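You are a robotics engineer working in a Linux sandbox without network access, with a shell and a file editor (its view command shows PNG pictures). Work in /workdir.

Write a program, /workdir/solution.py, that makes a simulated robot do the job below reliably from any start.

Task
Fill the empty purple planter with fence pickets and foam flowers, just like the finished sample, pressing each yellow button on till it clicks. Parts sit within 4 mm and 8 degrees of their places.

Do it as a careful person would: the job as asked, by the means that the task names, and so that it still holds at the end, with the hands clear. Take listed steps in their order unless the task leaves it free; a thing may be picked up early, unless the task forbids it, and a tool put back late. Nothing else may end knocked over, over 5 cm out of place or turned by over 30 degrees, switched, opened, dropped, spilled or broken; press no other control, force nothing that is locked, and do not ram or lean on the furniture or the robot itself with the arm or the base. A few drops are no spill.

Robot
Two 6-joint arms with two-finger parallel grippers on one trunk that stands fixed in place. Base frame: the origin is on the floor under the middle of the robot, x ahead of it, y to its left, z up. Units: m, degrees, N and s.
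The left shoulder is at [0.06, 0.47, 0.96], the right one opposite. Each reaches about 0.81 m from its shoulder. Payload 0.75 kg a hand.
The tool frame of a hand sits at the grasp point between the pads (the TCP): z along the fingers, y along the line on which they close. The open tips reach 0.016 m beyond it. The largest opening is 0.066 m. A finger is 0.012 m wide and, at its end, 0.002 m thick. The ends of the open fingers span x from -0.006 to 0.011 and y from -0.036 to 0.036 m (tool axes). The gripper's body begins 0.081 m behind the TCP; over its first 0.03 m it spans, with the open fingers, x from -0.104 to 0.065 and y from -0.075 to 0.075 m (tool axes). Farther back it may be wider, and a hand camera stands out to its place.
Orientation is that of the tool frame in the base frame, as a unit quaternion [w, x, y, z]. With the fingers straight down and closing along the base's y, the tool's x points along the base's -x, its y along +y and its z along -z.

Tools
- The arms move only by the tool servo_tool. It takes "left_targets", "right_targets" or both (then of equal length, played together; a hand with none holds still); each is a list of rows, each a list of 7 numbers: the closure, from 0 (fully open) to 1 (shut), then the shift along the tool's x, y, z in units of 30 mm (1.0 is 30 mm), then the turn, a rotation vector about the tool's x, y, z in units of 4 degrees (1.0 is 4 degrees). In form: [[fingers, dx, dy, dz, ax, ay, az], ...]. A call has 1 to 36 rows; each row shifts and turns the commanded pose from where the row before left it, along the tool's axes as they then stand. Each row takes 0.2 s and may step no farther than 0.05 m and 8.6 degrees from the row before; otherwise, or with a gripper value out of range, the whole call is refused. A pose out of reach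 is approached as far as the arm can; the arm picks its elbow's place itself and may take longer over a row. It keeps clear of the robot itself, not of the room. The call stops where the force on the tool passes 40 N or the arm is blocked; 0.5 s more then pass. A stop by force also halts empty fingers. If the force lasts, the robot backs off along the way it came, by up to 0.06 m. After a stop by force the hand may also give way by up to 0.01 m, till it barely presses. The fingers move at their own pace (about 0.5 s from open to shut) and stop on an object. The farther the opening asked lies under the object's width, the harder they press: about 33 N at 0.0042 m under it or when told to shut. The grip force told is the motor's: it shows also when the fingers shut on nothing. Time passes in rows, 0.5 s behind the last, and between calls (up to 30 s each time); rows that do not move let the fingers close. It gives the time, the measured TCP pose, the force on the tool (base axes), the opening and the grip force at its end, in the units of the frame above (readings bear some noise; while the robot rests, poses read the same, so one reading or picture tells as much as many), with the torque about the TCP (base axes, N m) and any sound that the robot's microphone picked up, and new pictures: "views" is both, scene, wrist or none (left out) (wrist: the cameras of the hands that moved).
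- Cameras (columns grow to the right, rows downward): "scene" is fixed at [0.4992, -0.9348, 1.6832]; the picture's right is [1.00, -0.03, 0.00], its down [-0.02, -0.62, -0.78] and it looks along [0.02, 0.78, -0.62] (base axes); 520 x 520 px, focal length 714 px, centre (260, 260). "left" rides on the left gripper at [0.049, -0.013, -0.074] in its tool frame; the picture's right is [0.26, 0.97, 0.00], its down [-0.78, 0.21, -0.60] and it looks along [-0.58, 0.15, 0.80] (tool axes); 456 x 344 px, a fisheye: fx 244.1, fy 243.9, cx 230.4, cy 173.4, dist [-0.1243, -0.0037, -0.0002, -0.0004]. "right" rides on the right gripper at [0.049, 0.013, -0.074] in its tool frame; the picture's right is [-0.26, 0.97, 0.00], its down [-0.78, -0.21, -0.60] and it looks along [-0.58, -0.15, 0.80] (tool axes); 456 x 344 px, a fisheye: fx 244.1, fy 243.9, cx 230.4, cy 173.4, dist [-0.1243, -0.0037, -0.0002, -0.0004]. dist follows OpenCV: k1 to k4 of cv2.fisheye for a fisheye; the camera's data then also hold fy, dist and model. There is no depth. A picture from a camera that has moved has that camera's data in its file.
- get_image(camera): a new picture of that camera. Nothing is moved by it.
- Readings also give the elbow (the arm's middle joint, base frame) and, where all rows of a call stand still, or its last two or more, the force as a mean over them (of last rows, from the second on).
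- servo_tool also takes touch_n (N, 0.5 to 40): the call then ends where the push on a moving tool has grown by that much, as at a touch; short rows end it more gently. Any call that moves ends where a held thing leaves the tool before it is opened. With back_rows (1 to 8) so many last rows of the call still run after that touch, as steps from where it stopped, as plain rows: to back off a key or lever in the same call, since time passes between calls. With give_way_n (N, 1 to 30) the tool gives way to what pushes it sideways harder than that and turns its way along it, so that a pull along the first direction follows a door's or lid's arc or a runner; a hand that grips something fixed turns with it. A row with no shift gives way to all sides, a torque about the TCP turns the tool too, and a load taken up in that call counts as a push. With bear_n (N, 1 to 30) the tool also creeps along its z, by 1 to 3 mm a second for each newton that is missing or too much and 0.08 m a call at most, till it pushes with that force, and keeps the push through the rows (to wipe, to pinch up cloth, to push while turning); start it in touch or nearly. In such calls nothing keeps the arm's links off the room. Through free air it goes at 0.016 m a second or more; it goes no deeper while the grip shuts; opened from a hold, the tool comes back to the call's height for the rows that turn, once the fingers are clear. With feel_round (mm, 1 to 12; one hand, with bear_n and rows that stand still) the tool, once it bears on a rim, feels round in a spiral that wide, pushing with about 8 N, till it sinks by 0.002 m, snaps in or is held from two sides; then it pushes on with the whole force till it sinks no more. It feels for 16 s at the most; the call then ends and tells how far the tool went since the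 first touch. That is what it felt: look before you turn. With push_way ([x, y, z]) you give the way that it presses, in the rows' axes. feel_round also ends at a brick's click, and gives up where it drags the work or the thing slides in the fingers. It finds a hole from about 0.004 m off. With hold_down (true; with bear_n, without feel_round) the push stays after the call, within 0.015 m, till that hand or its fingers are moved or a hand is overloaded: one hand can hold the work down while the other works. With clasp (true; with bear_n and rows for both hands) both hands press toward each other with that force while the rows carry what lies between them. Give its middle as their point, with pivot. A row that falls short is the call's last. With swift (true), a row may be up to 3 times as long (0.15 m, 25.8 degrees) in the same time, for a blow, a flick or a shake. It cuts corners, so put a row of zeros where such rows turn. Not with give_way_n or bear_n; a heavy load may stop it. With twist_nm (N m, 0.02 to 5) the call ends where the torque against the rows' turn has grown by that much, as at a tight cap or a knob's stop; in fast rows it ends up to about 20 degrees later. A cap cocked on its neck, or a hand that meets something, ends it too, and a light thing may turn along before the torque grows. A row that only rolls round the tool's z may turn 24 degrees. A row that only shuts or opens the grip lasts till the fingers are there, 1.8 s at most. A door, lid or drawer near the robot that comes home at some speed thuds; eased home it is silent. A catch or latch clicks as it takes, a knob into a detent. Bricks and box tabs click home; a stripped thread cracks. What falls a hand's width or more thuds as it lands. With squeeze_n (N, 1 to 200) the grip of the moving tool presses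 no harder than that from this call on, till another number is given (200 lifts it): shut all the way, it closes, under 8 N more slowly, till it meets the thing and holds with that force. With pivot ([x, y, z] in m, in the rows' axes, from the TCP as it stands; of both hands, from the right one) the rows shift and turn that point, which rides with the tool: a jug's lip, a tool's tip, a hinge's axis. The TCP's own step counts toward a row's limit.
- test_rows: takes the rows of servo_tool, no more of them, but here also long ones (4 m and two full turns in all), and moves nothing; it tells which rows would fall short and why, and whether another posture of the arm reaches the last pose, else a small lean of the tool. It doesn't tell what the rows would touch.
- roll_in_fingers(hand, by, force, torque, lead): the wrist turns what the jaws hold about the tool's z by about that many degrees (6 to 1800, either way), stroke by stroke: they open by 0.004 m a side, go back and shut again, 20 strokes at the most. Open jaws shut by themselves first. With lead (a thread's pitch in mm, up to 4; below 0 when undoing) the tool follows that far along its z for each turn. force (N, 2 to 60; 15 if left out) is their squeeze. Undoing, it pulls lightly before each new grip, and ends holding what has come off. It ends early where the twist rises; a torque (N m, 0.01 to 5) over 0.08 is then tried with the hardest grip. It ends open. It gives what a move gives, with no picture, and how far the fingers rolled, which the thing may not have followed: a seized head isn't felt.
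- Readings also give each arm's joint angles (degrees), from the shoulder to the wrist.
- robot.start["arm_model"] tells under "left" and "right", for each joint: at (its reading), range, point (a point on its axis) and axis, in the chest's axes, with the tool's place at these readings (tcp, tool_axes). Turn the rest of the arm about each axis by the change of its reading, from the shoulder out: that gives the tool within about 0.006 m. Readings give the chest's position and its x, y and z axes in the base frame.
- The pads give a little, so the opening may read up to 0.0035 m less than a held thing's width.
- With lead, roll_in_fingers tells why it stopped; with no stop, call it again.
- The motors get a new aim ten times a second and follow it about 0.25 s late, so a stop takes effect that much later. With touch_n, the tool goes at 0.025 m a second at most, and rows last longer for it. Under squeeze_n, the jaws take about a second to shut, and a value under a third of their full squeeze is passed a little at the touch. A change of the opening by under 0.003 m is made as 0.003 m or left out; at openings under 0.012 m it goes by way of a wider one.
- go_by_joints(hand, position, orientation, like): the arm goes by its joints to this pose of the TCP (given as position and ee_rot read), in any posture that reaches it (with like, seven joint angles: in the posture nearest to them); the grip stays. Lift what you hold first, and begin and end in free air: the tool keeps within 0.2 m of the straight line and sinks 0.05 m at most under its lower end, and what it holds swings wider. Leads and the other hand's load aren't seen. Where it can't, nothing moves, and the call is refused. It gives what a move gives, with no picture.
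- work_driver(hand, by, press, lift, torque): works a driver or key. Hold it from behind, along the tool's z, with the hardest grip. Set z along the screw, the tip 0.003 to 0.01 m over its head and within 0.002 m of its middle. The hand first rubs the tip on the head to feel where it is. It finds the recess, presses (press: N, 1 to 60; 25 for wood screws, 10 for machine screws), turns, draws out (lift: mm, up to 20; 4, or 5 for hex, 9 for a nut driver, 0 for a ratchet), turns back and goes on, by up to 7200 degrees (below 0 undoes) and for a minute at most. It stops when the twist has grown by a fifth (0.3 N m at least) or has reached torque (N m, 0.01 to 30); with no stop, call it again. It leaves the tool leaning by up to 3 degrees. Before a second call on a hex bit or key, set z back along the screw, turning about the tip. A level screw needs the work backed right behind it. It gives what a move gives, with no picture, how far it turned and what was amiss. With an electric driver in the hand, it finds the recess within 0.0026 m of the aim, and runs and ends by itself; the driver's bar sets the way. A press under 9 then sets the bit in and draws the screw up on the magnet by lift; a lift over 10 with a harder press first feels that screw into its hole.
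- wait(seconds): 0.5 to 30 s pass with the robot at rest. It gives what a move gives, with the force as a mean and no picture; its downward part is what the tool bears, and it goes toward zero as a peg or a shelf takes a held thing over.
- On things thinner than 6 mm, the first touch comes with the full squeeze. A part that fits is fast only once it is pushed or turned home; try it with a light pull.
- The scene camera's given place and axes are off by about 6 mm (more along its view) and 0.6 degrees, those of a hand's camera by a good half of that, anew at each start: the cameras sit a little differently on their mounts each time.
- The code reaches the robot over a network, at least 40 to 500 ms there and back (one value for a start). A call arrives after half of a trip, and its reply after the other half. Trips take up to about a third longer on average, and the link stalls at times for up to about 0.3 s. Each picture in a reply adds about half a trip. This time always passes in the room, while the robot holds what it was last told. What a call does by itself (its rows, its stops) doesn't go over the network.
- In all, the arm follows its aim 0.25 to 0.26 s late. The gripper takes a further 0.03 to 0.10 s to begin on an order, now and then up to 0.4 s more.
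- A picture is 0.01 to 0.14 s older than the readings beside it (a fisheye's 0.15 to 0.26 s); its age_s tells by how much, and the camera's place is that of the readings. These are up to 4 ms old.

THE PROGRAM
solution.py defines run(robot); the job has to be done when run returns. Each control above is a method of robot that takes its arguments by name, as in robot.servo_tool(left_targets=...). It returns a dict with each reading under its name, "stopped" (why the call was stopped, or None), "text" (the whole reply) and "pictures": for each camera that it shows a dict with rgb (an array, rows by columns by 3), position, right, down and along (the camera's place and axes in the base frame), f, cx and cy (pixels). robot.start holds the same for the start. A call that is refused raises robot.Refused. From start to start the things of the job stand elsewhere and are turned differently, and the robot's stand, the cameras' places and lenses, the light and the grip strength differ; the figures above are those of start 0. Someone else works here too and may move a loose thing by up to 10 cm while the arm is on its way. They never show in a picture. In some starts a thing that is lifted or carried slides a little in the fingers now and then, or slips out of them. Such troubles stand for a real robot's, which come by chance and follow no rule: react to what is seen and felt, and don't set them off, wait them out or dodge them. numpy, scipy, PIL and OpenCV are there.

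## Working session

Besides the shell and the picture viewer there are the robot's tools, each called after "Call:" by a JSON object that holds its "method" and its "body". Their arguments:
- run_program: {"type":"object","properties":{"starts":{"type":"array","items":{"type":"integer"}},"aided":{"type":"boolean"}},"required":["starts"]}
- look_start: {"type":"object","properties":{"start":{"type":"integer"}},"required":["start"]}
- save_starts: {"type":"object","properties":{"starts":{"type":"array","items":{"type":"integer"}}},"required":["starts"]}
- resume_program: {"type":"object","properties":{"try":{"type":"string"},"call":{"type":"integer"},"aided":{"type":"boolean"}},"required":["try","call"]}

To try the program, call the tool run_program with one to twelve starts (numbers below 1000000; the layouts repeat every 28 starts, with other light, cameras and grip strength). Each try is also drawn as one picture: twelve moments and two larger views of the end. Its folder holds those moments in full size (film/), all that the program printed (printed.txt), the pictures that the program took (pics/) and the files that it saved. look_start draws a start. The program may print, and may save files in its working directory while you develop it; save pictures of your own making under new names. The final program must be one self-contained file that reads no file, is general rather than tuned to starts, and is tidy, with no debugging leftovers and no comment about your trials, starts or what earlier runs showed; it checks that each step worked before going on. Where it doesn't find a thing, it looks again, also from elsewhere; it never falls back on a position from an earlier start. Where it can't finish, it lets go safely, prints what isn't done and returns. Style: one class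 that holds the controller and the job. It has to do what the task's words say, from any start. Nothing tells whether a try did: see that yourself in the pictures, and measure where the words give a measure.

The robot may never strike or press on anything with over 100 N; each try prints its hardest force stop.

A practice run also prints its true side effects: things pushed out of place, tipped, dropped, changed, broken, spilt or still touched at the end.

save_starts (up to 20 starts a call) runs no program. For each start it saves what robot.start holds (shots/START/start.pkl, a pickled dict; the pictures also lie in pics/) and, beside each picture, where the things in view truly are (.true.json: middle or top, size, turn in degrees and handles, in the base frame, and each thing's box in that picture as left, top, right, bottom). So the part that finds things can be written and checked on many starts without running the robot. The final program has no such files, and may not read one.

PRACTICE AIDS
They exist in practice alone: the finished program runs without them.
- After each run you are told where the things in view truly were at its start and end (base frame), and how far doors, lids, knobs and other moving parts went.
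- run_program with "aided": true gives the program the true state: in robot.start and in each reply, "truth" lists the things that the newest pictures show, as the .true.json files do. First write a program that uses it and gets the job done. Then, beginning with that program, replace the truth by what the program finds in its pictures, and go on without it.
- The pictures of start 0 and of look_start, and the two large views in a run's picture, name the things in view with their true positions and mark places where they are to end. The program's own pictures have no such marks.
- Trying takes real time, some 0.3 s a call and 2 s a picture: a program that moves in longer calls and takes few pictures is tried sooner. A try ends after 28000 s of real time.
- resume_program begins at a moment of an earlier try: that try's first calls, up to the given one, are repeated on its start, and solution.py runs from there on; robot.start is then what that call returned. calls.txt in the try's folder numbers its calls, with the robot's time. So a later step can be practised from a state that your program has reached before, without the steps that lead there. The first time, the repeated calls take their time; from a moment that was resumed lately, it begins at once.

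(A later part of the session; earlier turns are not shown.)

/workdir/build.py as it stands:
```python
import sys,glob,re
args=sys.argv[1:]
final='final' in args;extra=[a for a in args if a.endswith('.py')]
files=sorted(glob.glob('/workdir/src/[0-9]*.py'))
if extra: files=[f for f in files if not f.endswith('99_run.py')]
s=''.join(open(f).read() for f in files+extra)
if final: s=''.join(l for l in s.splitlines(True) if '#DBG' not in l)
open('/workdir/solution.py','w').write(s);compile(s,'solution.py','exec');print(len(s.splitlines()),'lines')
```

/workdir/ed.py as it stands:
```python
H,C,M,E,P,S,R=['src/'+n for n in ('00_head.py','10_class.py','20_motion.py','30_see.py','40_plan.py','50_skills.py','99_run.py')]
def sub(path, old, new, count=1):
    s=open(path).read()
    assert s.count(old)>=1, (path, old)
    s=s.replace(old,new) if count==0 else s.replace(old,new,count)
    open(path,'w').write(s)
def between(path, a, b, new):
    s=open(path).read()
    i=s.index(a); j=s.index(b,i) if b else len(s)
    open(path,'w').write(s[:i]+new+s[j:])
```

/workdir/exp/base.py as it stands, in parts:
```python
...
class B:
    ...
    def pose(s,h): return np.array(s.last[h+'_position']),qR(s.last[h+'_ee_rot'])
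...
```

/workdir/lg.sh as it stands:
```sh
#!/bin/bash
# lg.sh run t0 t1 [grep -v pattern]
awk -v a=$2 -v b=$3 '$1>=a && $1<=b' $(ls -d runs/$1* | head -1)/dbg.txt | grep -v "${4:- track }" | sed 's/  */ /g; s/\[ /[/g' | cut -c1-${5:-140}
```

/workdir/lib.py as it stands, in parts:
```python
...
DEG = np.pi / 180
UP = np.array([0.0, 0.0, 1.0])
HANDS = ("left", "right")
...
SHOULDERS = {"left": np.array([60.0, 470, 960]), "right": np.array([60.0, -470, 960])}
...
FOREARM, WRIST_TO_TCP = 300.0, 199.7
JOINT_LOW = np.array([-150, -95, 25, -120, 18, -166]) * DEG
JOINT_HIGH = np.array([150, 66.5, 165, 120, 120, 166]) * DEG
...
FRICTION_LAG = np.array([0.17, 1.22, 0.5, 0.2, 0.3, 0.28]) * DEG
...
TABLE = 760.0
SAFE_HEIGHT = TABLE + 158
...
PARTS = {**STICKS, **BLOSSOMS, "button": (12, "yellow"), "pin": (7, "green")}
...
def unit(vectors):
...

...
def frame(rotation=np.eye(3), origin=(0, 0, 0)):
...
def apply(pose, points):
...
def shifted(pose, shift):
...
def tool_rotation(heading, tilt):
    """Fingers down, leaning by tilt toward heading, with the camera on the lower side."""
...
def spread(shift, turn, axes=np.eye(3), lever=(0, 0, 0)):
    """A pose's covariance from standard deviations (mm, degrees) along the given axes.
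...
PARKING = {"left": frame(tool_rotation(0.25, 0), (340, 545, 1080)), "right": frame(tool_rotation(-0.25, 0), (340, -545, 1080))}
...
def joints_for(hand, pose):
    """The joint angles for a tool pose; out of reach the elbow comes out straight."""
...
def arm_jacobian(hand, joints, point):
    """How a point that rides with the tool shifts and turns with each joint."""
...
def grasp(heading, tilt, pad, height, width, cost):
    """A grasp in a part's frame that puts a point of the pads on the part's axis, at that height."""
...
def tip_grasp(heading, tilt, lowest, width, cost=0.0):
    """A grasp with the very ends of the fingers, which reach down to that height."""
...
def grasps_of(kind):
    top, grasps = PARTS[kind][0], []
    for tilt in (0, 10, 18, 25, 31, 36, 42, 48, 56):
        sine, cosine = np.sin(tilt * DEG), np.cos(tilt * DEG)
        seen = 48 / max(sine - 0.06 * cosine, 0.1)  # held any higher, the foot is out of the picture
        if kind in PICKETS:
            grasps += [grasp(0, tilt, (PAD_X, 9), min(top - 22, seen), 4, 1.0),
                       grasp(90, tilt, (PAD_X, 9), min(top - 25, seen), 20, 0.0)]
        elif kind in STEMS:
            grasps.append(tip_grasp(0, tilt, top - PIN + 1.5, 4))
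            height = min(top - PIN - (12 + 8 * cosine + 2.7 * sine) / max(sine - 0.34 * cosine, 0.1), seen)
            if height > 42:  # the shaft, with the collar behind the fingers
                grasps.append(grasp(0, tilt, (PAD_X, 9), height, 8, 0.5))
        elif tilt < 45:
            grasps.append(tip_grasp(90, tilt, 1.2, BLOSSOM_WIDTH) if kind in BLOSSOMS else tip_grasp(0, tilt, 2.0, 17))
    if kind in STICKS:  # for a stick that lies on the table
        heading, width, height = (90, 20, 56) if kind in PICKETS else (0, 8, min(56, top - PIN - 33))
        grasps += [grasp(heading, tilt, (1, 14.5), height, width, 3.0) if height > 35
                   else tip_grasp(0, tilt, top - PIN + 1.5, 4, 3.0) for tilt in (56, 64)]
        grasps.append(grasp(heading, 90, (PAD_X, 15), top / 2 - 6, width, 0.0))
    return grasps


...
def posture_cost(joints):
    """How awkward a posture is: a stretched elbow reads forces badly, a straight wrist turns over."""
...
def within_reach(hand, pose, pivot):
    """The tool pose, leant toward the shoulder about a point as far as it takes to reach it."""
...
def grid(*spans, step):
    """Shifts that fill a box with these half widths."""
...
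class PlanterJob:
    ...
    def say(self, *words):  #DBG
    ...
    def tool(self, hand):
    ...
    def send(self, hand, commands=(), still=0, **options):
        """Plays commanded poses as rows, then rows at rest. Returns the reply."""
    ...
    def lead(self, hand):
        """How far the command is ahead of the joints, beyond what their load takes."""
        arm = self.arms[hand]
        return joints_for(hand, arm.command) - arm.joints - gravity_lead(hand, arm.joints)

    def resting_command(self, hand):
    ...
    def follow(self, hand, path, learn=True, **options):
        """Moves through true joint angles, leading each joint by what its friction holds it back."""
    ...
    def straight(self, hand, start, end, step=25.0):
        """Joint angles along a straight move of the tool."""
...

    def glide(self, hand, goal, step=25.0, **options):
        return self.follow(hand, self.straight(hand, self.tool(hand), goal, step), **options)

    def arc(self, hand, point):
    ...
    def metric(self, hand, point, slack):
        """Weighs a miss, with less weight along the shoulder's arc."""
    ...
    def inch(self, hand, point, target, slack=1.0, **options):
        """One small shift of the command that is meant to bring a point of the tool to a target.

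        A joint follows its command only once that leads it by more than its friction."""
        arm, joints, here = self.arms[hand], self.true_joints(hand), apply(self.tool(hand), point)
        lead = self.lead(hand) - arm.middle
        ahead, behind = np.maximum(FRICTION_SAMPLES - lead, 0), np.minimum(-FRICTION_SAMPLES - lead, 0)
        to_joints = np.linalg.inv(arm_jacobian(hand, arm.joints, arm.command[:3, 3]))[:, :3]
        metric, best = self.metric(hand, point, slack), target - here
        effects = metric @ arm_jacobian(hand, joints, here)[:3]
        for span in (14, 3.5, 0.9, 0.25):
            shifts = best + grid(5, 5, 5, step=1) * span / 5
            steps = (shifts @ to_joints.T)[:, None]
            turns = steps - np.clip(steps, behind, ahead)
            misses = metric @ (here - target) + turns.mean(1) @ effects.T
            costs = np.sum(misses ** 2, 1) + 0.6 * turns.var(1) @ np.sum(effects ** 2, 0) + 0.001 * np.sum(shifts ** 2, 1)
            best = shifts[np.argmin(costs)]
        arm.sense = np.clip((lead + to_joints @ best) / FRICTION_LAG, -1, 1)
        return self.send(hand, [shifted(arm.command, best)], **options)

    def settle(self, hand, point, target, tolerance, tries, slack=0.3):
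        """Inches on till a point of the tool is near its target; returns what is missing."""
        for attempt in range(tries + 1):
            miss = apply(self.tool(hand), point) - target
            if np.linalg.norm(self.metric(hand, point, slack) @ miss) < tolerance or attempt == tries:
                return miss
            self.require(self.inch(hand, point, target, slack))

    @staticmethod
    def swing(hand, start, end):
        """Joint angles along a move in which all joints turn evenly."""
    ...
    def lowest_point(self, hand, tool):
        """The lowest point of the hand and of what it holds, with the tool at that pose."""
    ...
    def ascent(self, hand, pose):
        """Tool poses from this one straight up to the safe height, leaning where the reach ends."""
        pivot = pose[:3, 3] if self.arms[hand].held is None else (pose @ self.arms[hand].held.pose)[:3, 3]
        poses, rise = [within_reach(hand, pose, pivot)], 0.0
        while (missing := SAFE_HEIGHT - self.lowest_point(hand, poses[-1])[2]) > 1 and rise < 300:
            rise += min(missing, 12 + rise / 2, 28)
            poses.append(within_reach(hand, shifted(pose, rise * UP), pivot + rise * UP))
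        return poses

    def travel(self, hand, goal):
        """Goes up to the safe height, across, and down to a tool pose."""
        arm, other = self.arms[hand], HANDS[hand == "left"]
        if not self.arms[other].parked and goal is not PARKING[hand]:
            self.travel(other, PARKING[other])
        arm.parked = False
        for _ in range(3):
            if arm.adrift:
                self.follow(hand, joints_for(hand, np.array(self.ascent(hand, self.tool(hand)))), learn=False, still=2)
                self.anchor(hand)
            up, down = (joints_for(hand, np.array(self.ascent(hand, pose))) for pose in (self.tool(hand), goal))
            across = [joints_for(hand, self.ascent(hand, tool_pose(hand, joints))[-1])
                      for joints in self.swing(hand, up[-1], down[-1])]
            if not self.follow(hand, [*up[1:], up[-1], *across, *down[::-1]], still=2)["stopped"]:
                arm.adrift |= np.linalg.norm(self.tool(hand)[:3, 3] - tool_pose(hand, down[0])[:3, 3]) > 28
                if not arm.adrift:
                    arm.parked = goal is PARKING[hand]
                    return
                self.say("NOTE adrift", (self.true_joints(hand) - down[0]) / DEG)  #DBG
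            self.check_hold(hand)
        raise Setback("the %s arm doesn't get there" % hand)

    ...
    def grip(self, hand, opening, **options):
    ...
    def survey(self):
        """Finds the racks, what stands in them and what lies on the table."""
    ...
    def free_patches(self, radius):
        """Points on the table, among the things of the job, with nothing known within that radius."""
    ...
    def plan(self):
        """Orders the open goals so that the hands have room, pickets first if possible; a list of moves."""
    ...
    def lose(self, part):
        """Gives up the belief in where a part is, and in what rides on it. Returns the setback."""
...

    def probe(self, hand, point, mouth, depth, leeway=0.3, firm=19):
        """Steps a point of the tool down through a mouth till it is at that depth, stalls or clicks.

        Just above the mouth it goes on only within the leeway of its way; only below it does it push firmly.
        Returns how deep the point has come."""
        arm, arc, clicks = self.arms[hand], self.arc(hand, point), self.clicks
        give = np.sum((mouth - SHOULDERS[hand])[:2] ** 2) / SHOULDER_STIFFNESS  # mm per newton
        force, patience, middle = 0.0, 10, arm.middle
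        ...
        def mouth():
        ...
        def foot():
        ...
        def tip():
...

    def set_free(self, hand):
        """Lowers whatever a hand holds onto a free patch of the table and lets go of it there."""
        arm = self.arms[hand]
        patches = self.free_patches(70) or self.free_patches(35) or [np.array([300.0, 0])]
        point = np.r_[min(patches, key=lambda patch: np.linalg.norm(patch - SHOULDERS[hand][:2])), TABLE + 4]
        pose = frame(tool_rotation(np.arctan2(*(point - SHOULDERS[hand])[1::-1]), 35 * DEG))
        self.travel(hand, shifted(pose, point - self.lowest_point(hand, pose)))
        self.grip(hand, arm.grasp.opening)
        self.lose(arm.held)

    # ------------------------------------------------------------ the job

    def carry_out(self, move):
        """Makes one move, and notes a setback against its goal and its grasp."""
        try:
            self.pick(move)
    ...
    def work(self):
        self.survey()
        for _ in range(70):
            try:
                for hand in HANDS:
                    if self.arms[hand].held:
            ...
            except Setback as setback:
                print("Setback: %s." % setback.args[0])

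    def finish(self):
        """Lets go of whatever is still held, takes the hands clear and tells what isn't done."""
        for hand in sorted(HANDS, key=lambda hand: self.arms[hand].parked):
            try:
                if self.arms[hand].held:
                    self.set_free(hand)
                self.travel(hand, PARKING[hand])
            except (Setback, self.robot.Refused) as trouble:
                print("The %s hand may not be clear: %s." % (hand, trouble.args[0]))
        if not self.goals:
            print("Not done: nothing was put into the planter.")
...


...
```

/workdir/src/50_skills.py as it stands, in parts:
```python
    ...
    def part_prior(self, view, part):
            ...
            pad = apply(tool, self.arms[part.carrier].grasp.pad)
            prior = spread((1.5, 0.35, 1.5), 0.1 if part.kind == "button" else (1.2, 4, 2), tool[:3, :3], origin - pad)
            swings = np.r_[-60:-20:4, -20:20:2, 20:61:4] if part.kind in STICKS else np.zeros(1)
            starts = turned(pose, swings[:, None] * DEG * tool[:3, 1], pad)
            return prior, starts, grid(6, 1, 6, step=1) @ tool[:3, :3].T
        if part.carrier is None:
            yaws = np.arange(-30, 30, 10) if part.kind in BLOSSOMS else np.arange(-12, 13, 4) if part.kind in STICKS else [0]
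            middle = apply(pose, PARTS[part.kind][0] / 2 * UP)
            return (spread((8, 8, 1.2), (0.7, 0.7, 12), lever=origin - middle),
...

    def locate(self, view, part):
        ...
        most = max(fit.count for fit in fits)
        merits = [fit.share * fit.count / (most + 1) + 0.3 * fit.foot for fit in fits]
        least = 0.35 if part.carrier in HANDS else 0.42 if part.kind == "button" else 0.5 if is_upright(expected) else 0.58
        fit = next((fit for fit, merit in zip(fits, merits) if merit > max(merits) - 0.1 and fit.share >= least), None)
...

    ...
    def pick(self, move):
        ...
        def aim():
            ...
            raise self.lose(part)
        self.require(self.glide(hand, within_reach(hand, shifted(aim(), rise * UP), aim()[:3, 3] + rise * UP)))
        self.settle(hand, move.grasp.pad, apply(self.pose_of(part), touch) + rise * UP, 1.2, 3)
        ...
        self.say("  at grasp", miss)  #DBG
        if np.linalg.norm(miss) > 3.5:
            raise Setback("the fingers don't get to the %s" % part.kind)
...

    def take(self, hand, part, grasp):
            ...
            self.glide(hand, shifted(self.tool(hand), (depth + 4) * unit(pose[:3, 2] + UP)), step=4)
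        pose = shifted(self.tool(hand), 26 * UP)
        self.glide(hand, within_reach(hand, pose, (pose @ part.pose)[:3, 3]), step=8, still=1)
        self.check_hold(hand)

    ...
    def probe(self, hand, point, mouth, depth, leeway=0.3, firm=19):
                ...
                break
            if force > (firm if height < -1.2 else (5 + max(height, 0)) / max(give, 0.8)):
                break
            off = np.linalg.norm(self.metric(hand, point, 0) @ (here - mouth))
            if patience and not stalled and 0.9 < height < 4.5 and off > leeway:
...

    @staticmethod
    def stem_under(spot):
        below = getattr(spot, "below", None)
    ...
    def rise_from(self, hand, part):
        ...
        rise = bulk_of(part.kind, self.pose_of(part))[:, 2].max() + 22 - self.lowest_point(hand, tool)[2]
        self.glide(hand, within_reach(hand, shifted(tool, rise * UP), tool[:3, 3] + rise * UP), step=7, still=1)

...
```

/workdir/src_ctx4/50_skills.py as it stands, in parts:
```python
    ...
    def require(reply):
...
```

```bash
cd /workdir && for a in "020_start4 419" "021_start21 936" "016_start4 281" "009_start4 212"; do set -- $a; echo "== $1"; awk -v t=$2 '$1<=t && /PLAN/{l=$1" "$3} END{print l}' runs/$1/dbg.txt; ./lg.sh $1 $(($2-22)) $(($2+16)) ' track \|probe\|spin' 130 | tail -9; done
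```

```text
== 020_start4
419 bbu+55:L31/17=20
419 locate 312 button held *0.00/22/0.0 0.00/22/0.0 0.00/22/0.0 [0. 0. 0. 0. 0. 0.]
419 LOST button
419 SETBACK the button is not where it should be
419 PLAN bbu+55:L31/17=20
424 locate 315 button *0.75/16/0.0 0.75/16/0.0 [2.87 -2.95 -0.01 -0. -0. -0.41]
427 locate 317 button *0.82/38/0.0 0.82/38/0.0 [0.39 0.08 -0.11 -0.06 0.06 -4.95]
431 locate 321 button *0.61/38/0.0 0.61/38/0.0 [1.36 1.34 -0.94 -0.02 -0.02 -7.94]
431 SETBACK the button has moved
431 PLAN bbu+55:L31/17=20
== 021_start21
903 bbu+55:L10/17=10
919 locate 680 button *1.00/18/0.0 1.00/18/0.0 [2.69 -0.39 0.04 0. 0. 1.56]
923 locate 682 button *0.98/41/0.0 0.98/41/0.0 [-0.68 0.51 1.39 0.03 -0.1 -1.78]
929 locate 688 button *0.91/46/0.0 0.91/46/0.0 [0.08 -0.11 0.4 -0.05 0.06 -4.26]
934 at grasp [0.17 -0.3 1.92]
936 >> stopped in row 3 (left hand): the held thing left the tool; the commanded pose is now the measured one
936 opening 0.0
937 locate 696 button held 0.04/24/0.0 0.04/25/0.0 0.11/36/0.0 [0.27 -0.46 0.25 -0. -0. 0. ]
937 LOST button
937 SETBACK the button is not where it should be
== 016_start4
279 mst-55:R36/4=13
279 SETBACK the tall picket is not where it should be
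279 PLAN mst-55:R36/4=13 pbl-55:L0/42=10 bbu-55:L0/17=10 sst+55:R10/4=10 rbl+55:L36/42=14 tst+0:R25/4=11 bbu+55:R10/17=10 spi+67:R
281 >> heard: thud
285 locate 219 medium stem *0.75/40/0.0 0.75/40/0.0 [0.04 0.05 -0.06 0.37 0.05 0.17]
288 locate 221 medium stem *0.72/61/0.0 0.75/61/0.0 [0.04 0.01 -0.05 0.14 -0.08 -0.07]
291 locate 224 medium stem *0.75/84/0.0 0.75/84/0.0 [0.34 -0.47 0.25 -0.47 -0.77 -0.5 ]
292 at grasp [-0.42 0.68 0.07]
294 opening 3.0
296 locate 228 medium stem held *0.81/84/0.9 0.79/84/0.9 [3.02 -1.04 -0.54 -0.86 -1.32 0.64]
== 009_start4

220 settle [0.96 3.99 -5.47] [0.38 0.98 -0.63 -0.27 -0.42 1.35] [-0.42 -2. 1.99 -0.43 -0.44 -0.1 ]
222 settle [-2.42 -0.1 -5.54] [0.09 0.33 0.54 0.21 -0.44 -0.15] [-0.49 -2. 1.56 -0.6 -0.09 0.02]
223 settle [0.82 -0.74 -1.15] [0.07 0.3 -0.3 -0.48 0.26 0.85] [-0.54 -2. 1.79 -0.21 -0.29 -0.66]
224 settle [-0.05 0.92 -2.59] [0. 0.27 0.04 0.2 -0.34 -0.46] [-0.54 -2. 1.76 -0.38 -0.02 -0.29]
225 settle [1.13 -0.87 -0.69] [-0.09 0.25 -0.3 -0.18 0.24 -0.06] [-0.54 -2. 1.95 -0.24 -0.22 -0.25]
225 fit medium stem 0.69 45 [-0.08 -0.24 -0.12 -0.12 0.15 -0.18]
226 settle [-2.38 0.96 -5.52] [0.17 0.54 0.16 0.24 -0.22 0.3 ] [-0.67 -2. 1.83 -0.43 -0.02 -0.49]
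228 settle [0.94 -0.95 -3.13] [-0.17 0.55 -0.34 0.03 0.19 -0.3 ] [-0.54 -2. 1.97 -0.46 -0.18 -0.25]
228 settle [0.26 0.64 -3.18] [0.19 0.48 -0.21 -0.39 -0.1 0.21] [-0.7 -2. 1.99 -0.46 -0.09 -0.42]
```

```bash
cd /workdir && ./lg.sh 027_start8 931 1150 ' track \|probe\|spin\|blossom' 120 | sed -n 5,34p;  ./lg.sh 027_start8 965 992 ' track ' 120 | grep probe
```

```text
931 locate 656 button *0.92/13/0.0 0.92/13/0.0 [0.49 -0.15 -0.09 0.01 -0.01 -3.76]
931 locate 656 button *0.92/13/0.0 0.92/13/0.0 [0.12 0.39 -0.07 -0. -0. -0.66]
931 search button [345.84 -109.42 759.78] 23.2 90.09
931 locate 656 button 0.00/0/0.0 0.00/0/0.0 [0. 0. 0. 0. 0. 0.]
931 locate 656 button *1.00/6/0.0 1.00/6/0.0 [-3.98 1.1 -0.03 -0. -0. 0.35]
931 locate 656 button *1.00/6/0.0 1.00/6/0.0 [-3.75 1. -0.02 0. -0. 0.33]
931 search button [288. -132. 760.] 0 98.01
931 locate 656 button *0.90/10/0.0 0.90/10/0.0 [-3.61 -2.65 -0.04 0. 0.01 -0.42]
931 locate 656 button *1.00/7/0.0 1.00/7/0.0 [-0.33 0.17 -0.03 0.01 0. 3.39]
931 locate 656 button *1.00/6/0.0 1.00/6/0.0 [-0.55 1.24 -0.02 0.03 0.01 0.96]
931 search button [290.39 11.35 759.96] 6.0 46.03
931 locate 656 button 0.00/0/0.0 0.00/0/0.0 [0. 0. 0. 0. 0. 0.]
931 locate 656 button 0.00/0/0.0 0.00/0/0.0 [0. 0. 0. 0. 0. 0.]
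931 locate 656 button 0.00/0/0.0 0.00/0/0.0 [0. 0. 0. 0. 0. 0.]
931 search button [449.87 134.7 860. ] 0 228.53
931 locate 656 button 0.00/16/0.0 0.00/16/0.0 [0. 0. 0. 0. 0. 0.]
931 locate 656 button 0.00/0/0.0 0.00/0/0.0 [0. 0. 0. 0. 0. 0.]
931 locate 656 button 0.00/0/0.0 0.00/0/0.0 [0. 0. 0. 0. 0. 0.]
931 search button [390.02 42.4 838. ] 0 121.3
931 PLAN bbu-55:L0/17=10 obl+0:L0/42=10 bbu+0:L25/17=11 bbu+55:R25/17=12
944 locate 660 button *1.00/17/0.0 1.00/17/0.0 [4.55 -1.18 0.07 0.02 -0. -0.58]
948 locate 662 button *0.94/36/0.0 0.94/36/0.0 [0.02 0.19 1.25 0.09 -0.04 -3.12]
951 locate 665 button *0.88/42/0.0 0.88/42/0.0 [-0.69 0.84 0.6 0.12 -0.05 4.06]
952 at grasp [0.27 -0.2 -0.28]
954 opening 16.0
955 locate 669 button held 0.50/28/0.0 *0.61/28/0.0 0.59/27/0.0 [0.39 -0.41 -2.27 -0. -0. 0. ]
960 locate 671 button held 0.61/28/0.0 *0.86/28/0.0 0.86/28/0.0 [1.25 -0.76 -3.3 0. -0. -0. ]
963 locate 673 button held *0.93/28/0.0 0.90/29/0.0 0.90/29/0.0 [-0.02 0.01 -0.03 -0. 0. -0. ]
963 pin 0.64 14 [-0.09 1.69 -0.02] [0.56 0.07 -0.86]
966 locate 675 button held *0.86/28/0.0 0.79/29/0.0 0.79/29/0.0 [0.01 -0.02 -0.01 -0. 0. -0. ]
970 probe [-0.07 -0.39 3.66] off 0.55 step 0.0 force 0.0 [9.1 -7.4 5.4]
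971 probe [-0.33 -0.31 2.46] off 0.66 step 0.0 force 0.0 [8.6 -7.2 4.5]
972 probe [0.27 -0.66 1.66] off 0.47 step 0.0 force 0.0 [7.3 -6.2 5.3]
973 probe [-0.46 0.23 1.39] off 0.75 step 0.0 force 0.0 [-2.1 1.5 -1.2]
974 probe [-0.02 -0.1 1.11] off 0.17 step 0.0 force 0.0 [1.4 -0.7 3.9]
975 probe [0.8 -0.49 1. ] off 0.74 step 2.0 force 2.2 [-4. 3.1 4. ]
976 probe [0.33 -0.21 0.09] off 0.38 step 2.0 force 3.4 [8.3 -6.8 4.1]
976 probe [-0.97 0.85 -3.1 ] off 0.69 step 2.0 force 0.0 [11.2 -8.1 5.1]
977 probe [0.72 -0.69 -3.79] off 1.68 step 2.0 force 1.5 [14.1 -10.5 10.3]
978 probe [-0.59 0.34 -7.02] off 0.70 step 2.0 force 0.0 [11.6 -8.6 8.5]
979 probe [0.5 0.39 -6.97] off 1.58 step 3.0 force 3.5 [1.4 0.3 8.1]
980 probe [0.39 -0.28 -7.26] off 1.86 step 3.0 force 6.7 [-14.6 11.2 5.5]
981 probe [1.44 -1.44 -7.88] off 3.51 step 3.0 force 9.5 [12.7 -9.6 14.8]
982 probe [0.38 -0.59 -8.51] off 2.32 step 3.0 force 12.2 [15.4 -12.1 14.3]
983 probe [-0.46 0.14 -10.23] off 1.59 step 3.0 force 1.5 [12.5 -11.2 14.4]
984 probe [0.74 -1.08 -10.72] off 3.38 step 3.0 force 4.4 [14.2 -11.2 17.9]
985 probe [0.36 -0.62 -10.96] off 2.85 step 3.0 force 7.6 [13.2 -12. 18.7]
986 probe [0.18 -0.52 -11.32] off 2.73 step 3.0 force 10.7 [13.8 -11.2 20.3]
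987 probe [-0.25 -0.26 -11.61] off 2.33 step 3.0 force 13.9 [13.2 -11.6 21.4]
988 probe [0.15 -0.36 -11.95] off 2.74 step 3.0 force 17.0 [13. -10.9 24. ]
989 probe [-0.11 -0.52 -12.88] off 2.89 step 3.0 force 19.4 [13.2 -11.6 24.4]
```

```bash
cd /workdir && python3 show.py 027_start8 0 9999 i=665,669,671,675 c=4 o=1 s=3 crop=180,50,300,170 && cp v/a.png v/b.png && python3 show.py 027_start14 0 9999 i=801,807,809,823 c=4 o=1 s=3 crop=180,50,300,170 && python3 -c "
import cv2,numpy as np
cv2.imwrite('v/a.png',np.vstack([cv2.imread('v/b.png'),cv2.imread('v/a.png')]))"
```

```text
4
4
```

View /workdir/v/a.png

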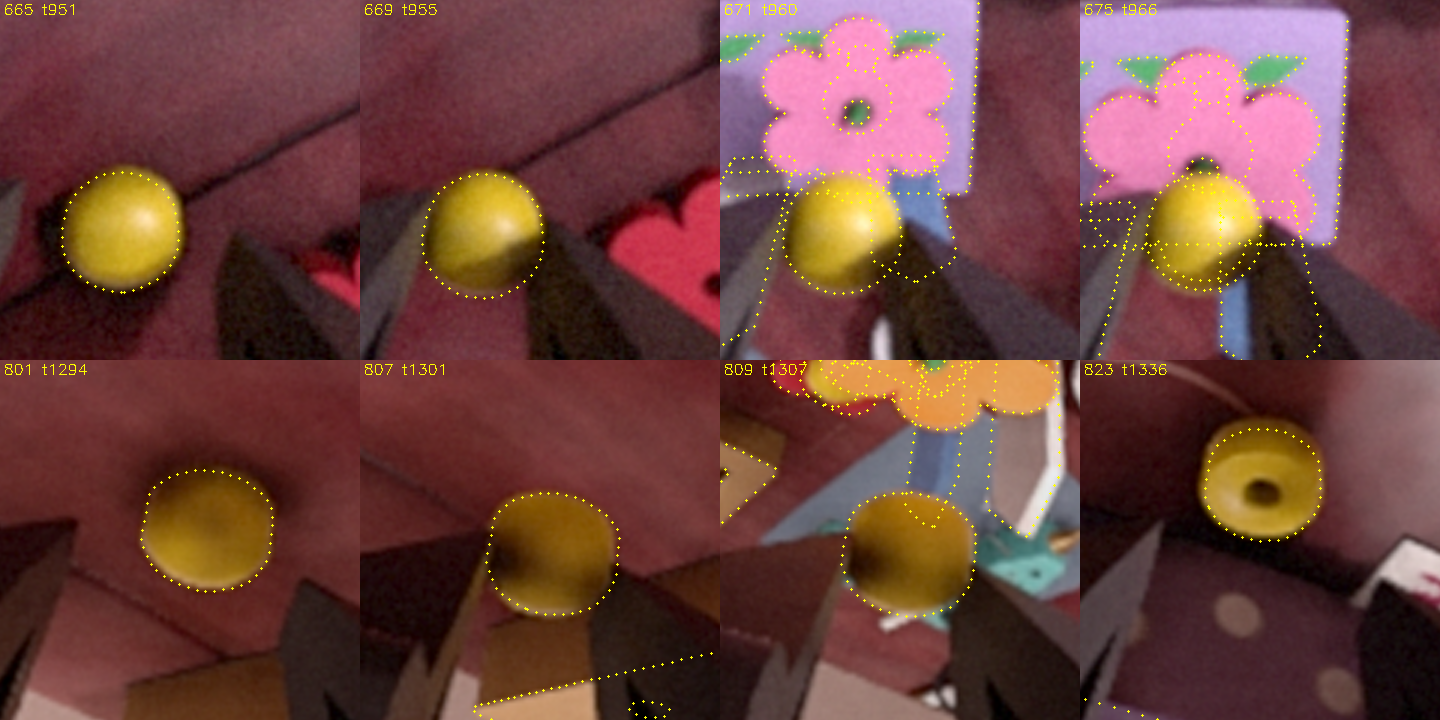

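```bash
cd /workdir && cat > an30.py <<'E'
from an27 import *
vec=lambda l,k=-1:np.array([float(x) for x in re.findall(r'\[([^\]]*)\]',l)[k].split()])
for run in sorted(sum([glob.glob('runs/%s*'%a) for a in sys.argv[1:]],[])):
    lines=open(run+'/dbg.txt').read().split('\n');plan='';out=[]
    for n,l in enumerate(lines):
        w=l.split()
        if len(w)<3: continue
        if w[1]=='PLAN': plan=w[2];tz=0;sh=np.zeros(3);zs=[]
        if not plan.startswith('bbu'): continue
        if w[1]=='locate' and w[3]=='button' and '*' in l:
            if w[4]=='held': sh+=vec(l)[:3]
            else: tz+=vec(l)[2]
        if w[1]=='at': g=vec(l)[2]
        if w[1]=='probe': zs.append(vec(l,0)[2])
        if 'snap' in l:
            out.append('%s tz%+.1f ray%+.1f click %.1f,%.1f'%(plan[7:].split('/')[0].strip(':'),tz,sh@unit(np.array([-45,0,88.])),zs[-1],vec(lines[n+1],0)[2] if 'probe' in lines[n+1] else 0))
    print(run[5:],' | '.join(out))
E
python3 an30.py 021 026 027
```

```text
021_start12 L0 tz+1.6 ray-3.0 click -7.8,-8.9 | 0 tz+1.9 ray-1.7 click -4.8,-6.7 | R18 tz+1.4 ray-0.3 click -4.7,-6.2
021_start21 L10 tz+1.4 ray-2.8 click -4.8,-6.0 | 18 tz+1.6 ray-0.3 click -4.6,-6.0 | L18 tz+1.7 ray-1.4 click -6.0,-7.6
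021_start4 L0 tz+2.4 ray-3.3 click -7.2,-9.2 | R10 tz+1.4 ray-0.1 click -5.8,-6.6 | 18 tz-1.0 ray-1.3 click -7.2,-8.3
021_start8 L0 tz+2.2 ray-3.5 click -6.7,-7.5 | 0 tz+2.7 ray-3.7 click -6.1,-7.2
026_start0 L10 tz+3.1 ray-1.1 click -5.7,-7.5 | L0 tz+2.7 ray-4.1 click -7.4,-9.0 | 25 tz-0.3 ray-0.4 click -5.3,-6.5
026_start107 L0 tz+1.7 ray-2.0 click -6.8,-7.9 | 0 tz+1.6 ray-2.5 click -7.0,-8.1 | R36 tz-0.6 ray+1.8 click -4.4,-5.6
026_start14 L0 tz+1.9 ray-4.4 click -6.7,-8.2 | L18 tz+1.9 ray-3.9 click -7.7,-9.3 | 42 tz-0.8 ray-4.3 click -10.1,-10.5
026_start8 L10 tz+0.6 ray+0.3 click -4.1,-5.4 | L0 tz+1.6 ray-5.8 click -9.1,-10.2 | 25 tz+0.1 ray+0.3 click -4.0,-5.8
027_start14 L0 tz+2.1 ray-3.4 click -7.1,-8.2 | L18 tz+2.4 ray-1.8 click -5.2,-7.6
027_start15 R18 tz+0.8 ray+0.1 click -5.5,-6.9 | L36 tz-0.9 ray+0.3 click -6.1,-7.4 | 36 tz+1.5 ray-0.0 click -5.3,-6.4
027_start6 L0 tz+3.3 ray-2.9 click -8.0,-9.5 | L10 tz+3.1 ray-3.6 click -8.2,-9.6 | 31 tz+0.2 ray-1.9 click -8.6,-9.7
027_start8 
```

```bash
cd /workdir && cp -r src src_027
python3 - <<'E'
from ed import *
sub(H,'JOINT_LOW = np.array([-150, -95, 25, -120, 18, -166])','JOINT_LOW = np.array([-150, -95, 28, -120, 18, -166])')
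# inch with exact inverse kinematics
between(M,'        to_joints = np.linalg.inv(arm_jacobian','    def settle(','''        aim, metric, best = joints_for(hand, arm.command), self.metric(hand, point, slack), target - here
        effects = metric @ arm_jacobian(hand, joints, here)[:3]
        for span in (14, 3.5, 0.9, 0.25):
            shifts = best + grid(5, 5, 5, step=1) * span / 5
            steps = joints_for(hand, shifted(arm.command, shifts)) - aim
            turns = steps[:, None] - np.clip(steps[:, None], behind, ahead)
            misses = metric @ (here - target) + turns.mean(1) @ effects.T
            costs = np.sum(misses ** 2, 1) + 0.6 * turns.var(1) @ np.sum(effects ** 2, 0) + 0.001 * np.sum(shifts ** 2, 1)
            index = np.argmin(costs + 30 * np.maximum(21 - (aim + steps)[:, 2] / DEG, 0))  # the elbow stays bent
            best = shifts[index]
        arm.sense = np.clip((lead + steps[index]) / FRICTION_LAG, -1, 1)
        return self.send(hand, [shifted(arm.command, best)], **options)

''')
between(M,'    def settle(','    @staticmethod\n    def swing','''    def settle(self, hand, point, target, tolerance, tries, slack=0.3):
        """Inches on till a point of the tool is near its target; returns how far off it is."""
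        misses = []
        while True:
            misses.append(np.linalg.norm(self.metric(hand, point, slack) @ (apply(self.tool(hand), point) - target)))
            if misses[-1] < tolerance or misses[-1] > min(misses) + 7 or len(misses) > tries:
                return misses[-1]
            self.require(self.inch(hand, point, target, slack))

''')
sub(M,'''    def glide(self, hand, goal, step=25.0, **options):
        return self.follow(hand, self.straight(hand, self.tool(hand), goal, step), **options)
''','''    def reachable(self, hand, pose):
        """A tool pose, leant if need be about the foot of what the hand holds."""
        held = self.arms[hand].held
        return within_reach(hand, pose, (pose @ held.pose if held else pose)[:3, 3])

    def glide(self, hand, goal, step=25.0, **options):
        return self.follow(hand, self.straight(hand, self.tool(hand), self.reachable(hand, goal), step), **options)
''')
between(M,'        pivot = pose[:3, 3] if self.arms[hand].held is None','    def travel(','''        poses, rise = [self.reachable(hand, pose)], 0.0
        while (missing := SAFE_HEIGHT - self.lowest_point(hand, poses[-1])[2]) > 1 and rise < 300:
            rise += min(missing, 12 + rise / 2, 28)
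            poses.append(self.reachable(hand, shifted(pose, rise * UP)))
        return poses

''')
sub(S,'''        self.require(self.glide(hand, within_reach(hand, shifted(aim(), rise * UP), aim()[:3, 3] + rise * UP)))''','''        self.require(self.glide(hand, shifted(aim(), rise * UP)))''')
sub(S,'''        pose = shifted(self.tool(hand), 26 * UP)
        self.glide(hand, within_reach(hand, pose, (pose @ part.pose)[:3, 3]), step=8, still=1)''','''        self.glide(hand, shifted(self.tool(hand), 26 * UP), step=8, still=1)''')
sub(S,'''self.glide(hand, within_reach(hand, shifted(tool, rise * UP), tool[:3, 3] + rise * UP), step=7, still=1)''','''self.glide(hand, shifted(tool, rise * UP), step=7, still=1)''')
sub(S,'''        if np.linalg.norm(miss) > 3.5:''','''        if miss > 3.5:''')
sub(H,'tip_grasp(0, tilt, 2.0, 17)','tip_grasp(0, tilt, 1.3, 17)')
E
grep -n "miss" src/50_skills.py | cut -c1-190; grep -n "def holding_pose" -A4 src/50_skills.py
```

```text
157:        miss = self.settle(hand, move.grasp.pad, apply(self.pose_of(part), touch), 0.9, 8, slack=1)
158:        self.say("  at grasp", miss)  #DBG
159:        if miss > 3.5:
263:            miss = self.settle(hand, foot(), mouth() + offset + 6 * self.arc(hand, foot()), 0.9, 4)
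265:            self.say("  attempt", attempt, miss, farther, offset)  #DBG
347:            miss = self.settle(hand, base, tip() + shift + 6 * self.arc(hand, base), 0.9, 4)
349:            self.say("  attempt", attempt, miss)  #DBG
363:                        miss = self.settle(hand, part.pose[:3, 3], seat, 1.0, 4, slack=0.5)
364:                        self.say("  upright", miss)  #DBG
180:    def holding_pose(self, hand, spot, spin):
181-        """The tool pose that brings the held part to a spot, if need be with a slight lean."""
182-        pose = self.spot_pose(spot) @ spin
183-        return within_reach(hand, pose @ invert(self.arms[hand].held.pose), pose[:3, 3])
184-
```

```bash
cd /workdir && python3 - <<'E'
from ed import *
sub(S,'''            prior = spread((1.5, 0.35, 1.5), 0.1 if part.kind == "button" else (1.2, 4, 2), tool[:3, :3], origin - pad)
''','''            prior = spread((1.5, 0.35, 1.5), 0.1 if part.kind == "button" else (1.2, 4, 2), tool[:3, :3], origin - pad)
            shifts = grid(6, 1, 6, step=1) @ tool[:3, :3].T
            if part.kind == "button":  # it is too small to tell its distance by its size
                ray = unit(origin - view.pose[:3, 3])
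                shifts = shifts[abs(shifts @ ray) < 0.5]
                prior[:3, :3] = np.linalg.inv(np.linalg.inv(prior[:3, :3]) + 15 * np.outer(ray, ray))
''')
sub(S,'''            return prior, starts, grid(6, 1, 6, step=1) @ tool[:3, :3].T
''','''            return prior, starts, shifts
''')
sub(S,'''        merits = [fit.share * fit.count / (most + 1) + 0.3 * fit.foot for fit in fits]
''','''        squareness = view.tool[:3, 1] * (part.carrier in HANDS) / (5 * DEG)  # the pads keep a part square to them
        merits = [fit.share * fit.count / (most + 1) + 0.3 * fit.foot - (fit.pose[:3, 2] @ squareness) ** 2 for fit in fits]
''')
sub(S,'''            if force > (firm if height < -1.2 else (5 + max(height, 0)) / max(give, 0.8)):
                break
''','''            if max(force, arm.force[2] - 4) > firm if height < -1.2 else force * max(give, 0.8) > 5 + max(height, 0):
                break
''')
E
sed -n 243,287p src/50_skills.py | cut -c1-200; sed -n 335,368p src/50_skills.py | cut -c1-200
```

```text
        if (apply(change, pad) - pad)[2] > 3 or change[2, 2] < np.cos(12 * DEG):
            return False
        part.pose = before
        return True

    def seat(self, hand, spot, spin):
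        """Sets the held stick into a hole or slot, feeling for it where sight isn't enough."""
        part, camera = self.arms[hand].held, self.arms[hand].mount[:3, 3]
        farther = 0.0  # how much farther from the camera the foot is than it seems; a touch tells

        def mouth():
            return apply(self.spot_pose(spot), spot.sunk * UP)

        def foot():
            return part.pose[:3, 3] + farther * unit(part.pose[:3, 3] - camera)

        def over(height):
            return shifted(self.holding_pose(hand, spot, spin), (spot.sunk + height) * UP)

        self.travel(hand, over(24))
        self.observe(hand, spot)
        for attempt in range(40):
            self.approach(hand, over(20))
            self.observe(hand, spot)
            ahead = unit(self.tool(hand)[:3, 0] * (1, 1, 0))
            offset = np.sqrt(max(attempt % 20 - 2, 0)) * (0.4 * np.cos(2.4 * attempt) * ahead + 0.22 * np.sin(2.4 * attempt) * np.cross(UP, ahead))
            miss = self.settle(hand, foot(), mouth() + offset + 6 * self.arc(hand, foot()), 0.9, 4)
            self.observe(hand, spot, held=False)
            self.say("  attempt", attempt, miss, farther, offset)  #DBG
            entered = self.probe(hand, foot(), mouth() + offset, 7) > 7
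            view = self.observe(hand, spot, held=False)
            entered = entered and self.holds_still(hand, view, 7)
            off = apply(self.tool(hand), foot()) - mouth()
            self.say("   contact", entered, off, off @ ahead, off @ np.cross(UP, ahead))  #DBG
            if entered and np.linalg.norm(off[:2]) < 7:
                if self.probe(hand, foot(), mouth() + 0.5 * off * (1, 1, 0), spot.sunk - 5) > 10:
                    return
            elif not entered:  # a stall lower than expected may also be a jam in the hole
                sight = self.tool(hand)[:3, :3] @ unit(foot() - camera)
                farther = np.clip(farther - np.clip(0.8 * off[2], -1.5 if attempt < 2 else -0.7, 2.5) / sight[2], -5, 5)
            rise = mouth()[2] + 6 - self.pose_of(part)[2, 3]
            self.glide(hand, shifted(self.tool(hand), rise * UP), step=4, learn=False)
        raise Setback("the %s doesn't go in" % part.kind)

    def let_go(self, hand, spot):
            return apply(self.pose_of(stem), PARTS[stem.kind][0] * UP)

        def over(height):
            tool = self.holding_pose(hand, goal, spin)
            return shifted(tool, tip() + height * UP - apply(tool, part.pose[:3, 3]))

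        for attempt, offset in enumerate([(0, 0), (0, 0), (1.4, 0), (-1.4, 0), (0, 1.2), (0, -1.2), (2.4, 0), (-2.4, 0)]):
            for pose in self.pin_lookouts(hand, over, tip()):
                self.travel(hand, pose)
                view = self.observe(hand, goal)
                if self.locate_pin(view, stem, goal.below.part) if part.kind == "button" else self.locate(view, stem):
                    break
            else:
                if not self.is_there(hand, goal.below.part):
                    raise self.lose(goal.below.part)
            self.travel(hand, over(11))
            self.observe(hand, goal)
            base, shift = part.pose[:3, 3], self.tool(hand)[:3, :2] * [[1], [1], [0]] @ offset
            miss = self.settle(hand, base, tip() + shift + 6 * self.arc(hand, base), 0.9, 4)
            self.observe(hand, goal)
            self.say("  attempt", attempt, miss)  #DBG
            depth = self.probe(hand, base, tip() + shift, 4, 0.4, firm=12)
            self.say("   contact", self.pose_of(part)[:3, 3] - tip())  #DBG
            if depth > 2.5:  # on the pin: the rest of the way sets the stem upright
                upright = self.spot_pose(goal)[:3, 3] * (1, 1, 0) + tip() * UP
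                if part.kind in BLOSSOMS and self.probe(hand, base, upright, PIN - 3, firm=10) > 7:
                    return
                if part.kind == "button":
                    if self.clicks == clicks:
                        self.probe(hand, base, upright, 12, firm=32)
                    if self.clicks > clicks:
                        self.relax(hand)
                        self.observe(hand, goal)
                        seat = self.spot_pose(goal)[:3, 3] * (1, 1, 0) + self.pose_of(part)[:3, 3] * UP
```

```bash
cd /workdir && python3 - <<'E'
from ed import *
sub(S,'''            self.say("  attempt", attempt, miss, farther, offset)  #DBG
            entered = self.probe(hand, foot(), mouth() + offset, 7) > 7
''','''            self.say("  attempt", attempt, miss, farther, offset)  #DBG
            if miss > 4:
                continue
            firm = min(11 + attempt / 4, 15)  # a harder push slides it between the pads
            entered = self.probe(hand, foot(), mouth() + offset, 7, firm) > 7 and arm.force[2] < firm + 1
''')
sub(S,'''        part, camera = self.arms[hand].held, self.arms[hand].mount[:3, 3]
        farther = 0.0''','''        arm = self.arms[hand]
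        part, camera = arm.held, arm.mount[:3, 3]
        farther = 0.0''')
sub(S,'mouth() + 0.5 * off * (1, 1, 0), spot.sunk - 5) > 10:','mouth() + 0.5 * off * (1, 1, 0), spot.sunk - 5, 19) > 10:')
sub(S,'def probe(self, hand, point, mouth, depth, leeway=0.3, firm=19):','def probe(self, hand, point, mouth, depth, firm, leeway=0.3):')
sub(S,'''            depth = self.probe(hand, base, tip() + shift, 4, 0.4, firm=12)''','''            if miss > 4:
                continue
            depth = self.probe(hand, base, tip() + shift, 4, 12, leeway=0.4)''')
sub(S,'PIN - 3, firm=10) > 7','PIN - 3, 10) > 7')
sub(S,'self.probe(hand, base, upright, 12, firm=32)','self.probe(hand, base, upright, 9.5 + attempt / 2, 32)')
between(S,'    def set_free(',None,'''    def set_free(self, hand):
        """Lowers whatever a hand holds onto a free patch of the table and lets go of it there."""
        arm, options = self.arms[hand], []
        middle = apply(arm.held.pose, PARTS[arm.held.kind][0] / 2 * UP)
        for patch, tilt in product(self.free_patches(70) or self.free_patches(10), (-25, 0, 20, 35)):
            point = np.r_[patch, TABLE + 2]
            pose = frame(tool_rotation(np.arctan2(*(point - SHOULDERS[hand])[1::-1]), tilt * DEG))
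            pose = shifted(pose, point - self.lowest_point(hand, pose))
            options.append((posture_cost(joints_for(hand, pose)) + apply(pose, middle)[2] / 4, pose))
        try:
            self.travel(hand, min(options, key=lambda option: option[0])[1])
        finally:
            self.grip(hand, arm.grasp.opening)
            self.lose(arm.held)
''')
sub(R,'''        self.survey()
        for _ in range(70):
            try:''','''        self.survey()
        setbacks = 0
        for _ in range(70):
            try:''')
sub(R,'''                print("Setback: %s." % setback.args[0])
''','''                print("Setback: %s." % setback.args[0])
                setbacks += 1
                if setbacks == 8:
                    return
''')
E
python3 build.py && python3 t3.py b 0 6 8 14 15 1 2 3 5 7 | cut -c1-260
```

```text
2049 lines
0 13 227 e38 s62 spi-67:L42/4=27(e42,89 s59) tst+0:R48/8=20(e98,38 s62) tpi-22:R31/20>h-67=30(e91,54 s48) spi+67:R25/20>h-67=37(e78,48 s53) mst-55:L36/4=15(e42,102 s57)
6 13 231 e39 s63 mst-55:L36/4=16(e39,86 s58) tst+0:L56/8=24(e46,61 s63) tpi+22:L42/20=16(e44,111 s59) spi-67:R42/20>h-67=31(e71,50 s55) tpi-22:R36/20>h-67=32(e91,42 s56) spi+67:R42/20>h-67=34(e84,50 s55)
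8 13 204 e42 s61 mst-55:R48/8=18(e95,45 s61) spi-67:R48/20>p+67=28(e105,51 s56) tpi-22:R31/4>p+67=26(e73,54 s47) tpi+22:R36/4=28(e96,42 s55)
14 13 275 e36 s63 tpi+22:L48/20=22(e40,89 s63) spi+67:R25/20>h-67=50(e63,36 s59) tpi-22:R31/4>h-67=39(e78,40 s55) tst+0:R18/4>h-55=26(e83,57 s43) spi-67:R25/20>h-67=40(e75,36 s59) mst-55:L48/8=18(e47,64 s61) bbu+55:L42/17=15(e52,85 s61)
15 13 235 e44 s60 spi-67:R0/20>h-67=45(e73,56 s47) tpi-22:R0/20>h-67=29(e84,54 s45) spi+67:R0/20>h-67=27(e80,56 s47) mst-55:R36/4=14(e107,44 s54)
1 13 148 e46 s59 
2 13 220 e43 s62 tpi-22:R10/20>h-67=26(e94,63 s40) bbu+0:L25/17=34(e43,98 s62)
3 13 215 e46 s61 mst-55:R48/8=19(e102,46 s61) spi-67:R42/20>p+67=29(e99,49 s55) tpi+22:R42/20>p+67=28(e116,49 s55)
5 13 205 e40 s60 spi-67:L42/4=26(e40,103 s60) spi+67:R10/4>h-67=26(e68,54 s47) tpi+22:R10/20>h-67=28(e90,55 s45)
7 13 225 e47 s61 mst-55:R56/8=20(e92,49 s61) spi-67:R48/20>p+67=31(e102,48 s57) tpi-22:R31/4>p+67=27(e79,47 s51) tpi+22:R31/4>p+67=28(e97,47 s51)
```

```bash
cd /workdir && python3 - <<'E'
from ed import *
sub(S,'''        try:
            self.travel(hand, min(options, key=lambda option: option[0])[1])
        finally:
            self.grip(hand, arm.grasp.opening)
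            self.lose(arm.held)
''','''        self.travel(hand, min(options, key=lambda option: option[0])[1])
        self.grip(hand, arm.grasp.opening)
        self.lose(arm.held)
''')
between(R,'        for hand in sorted(HANDS, key=lambda hand: self.arms[hand].parked):','        if not self.goals:','''        for hand in sorted(HANDS, key=lambda hand: self.arms[hand].parked):
            steps = [lambda: self.set_free(hand)] * bool(self.arms[hand].held) + [lambda: self.travel(hand, PARKING[hand])]
            for step in steps:
                try:
                    step()
                except (Setback, self.robot.Refused) as trouble:
                    print("The %s hand may not be clear: %s." % (hand, trouble.args[0]))
''')
E
python3 build.py
```

```text
2047 lines
```

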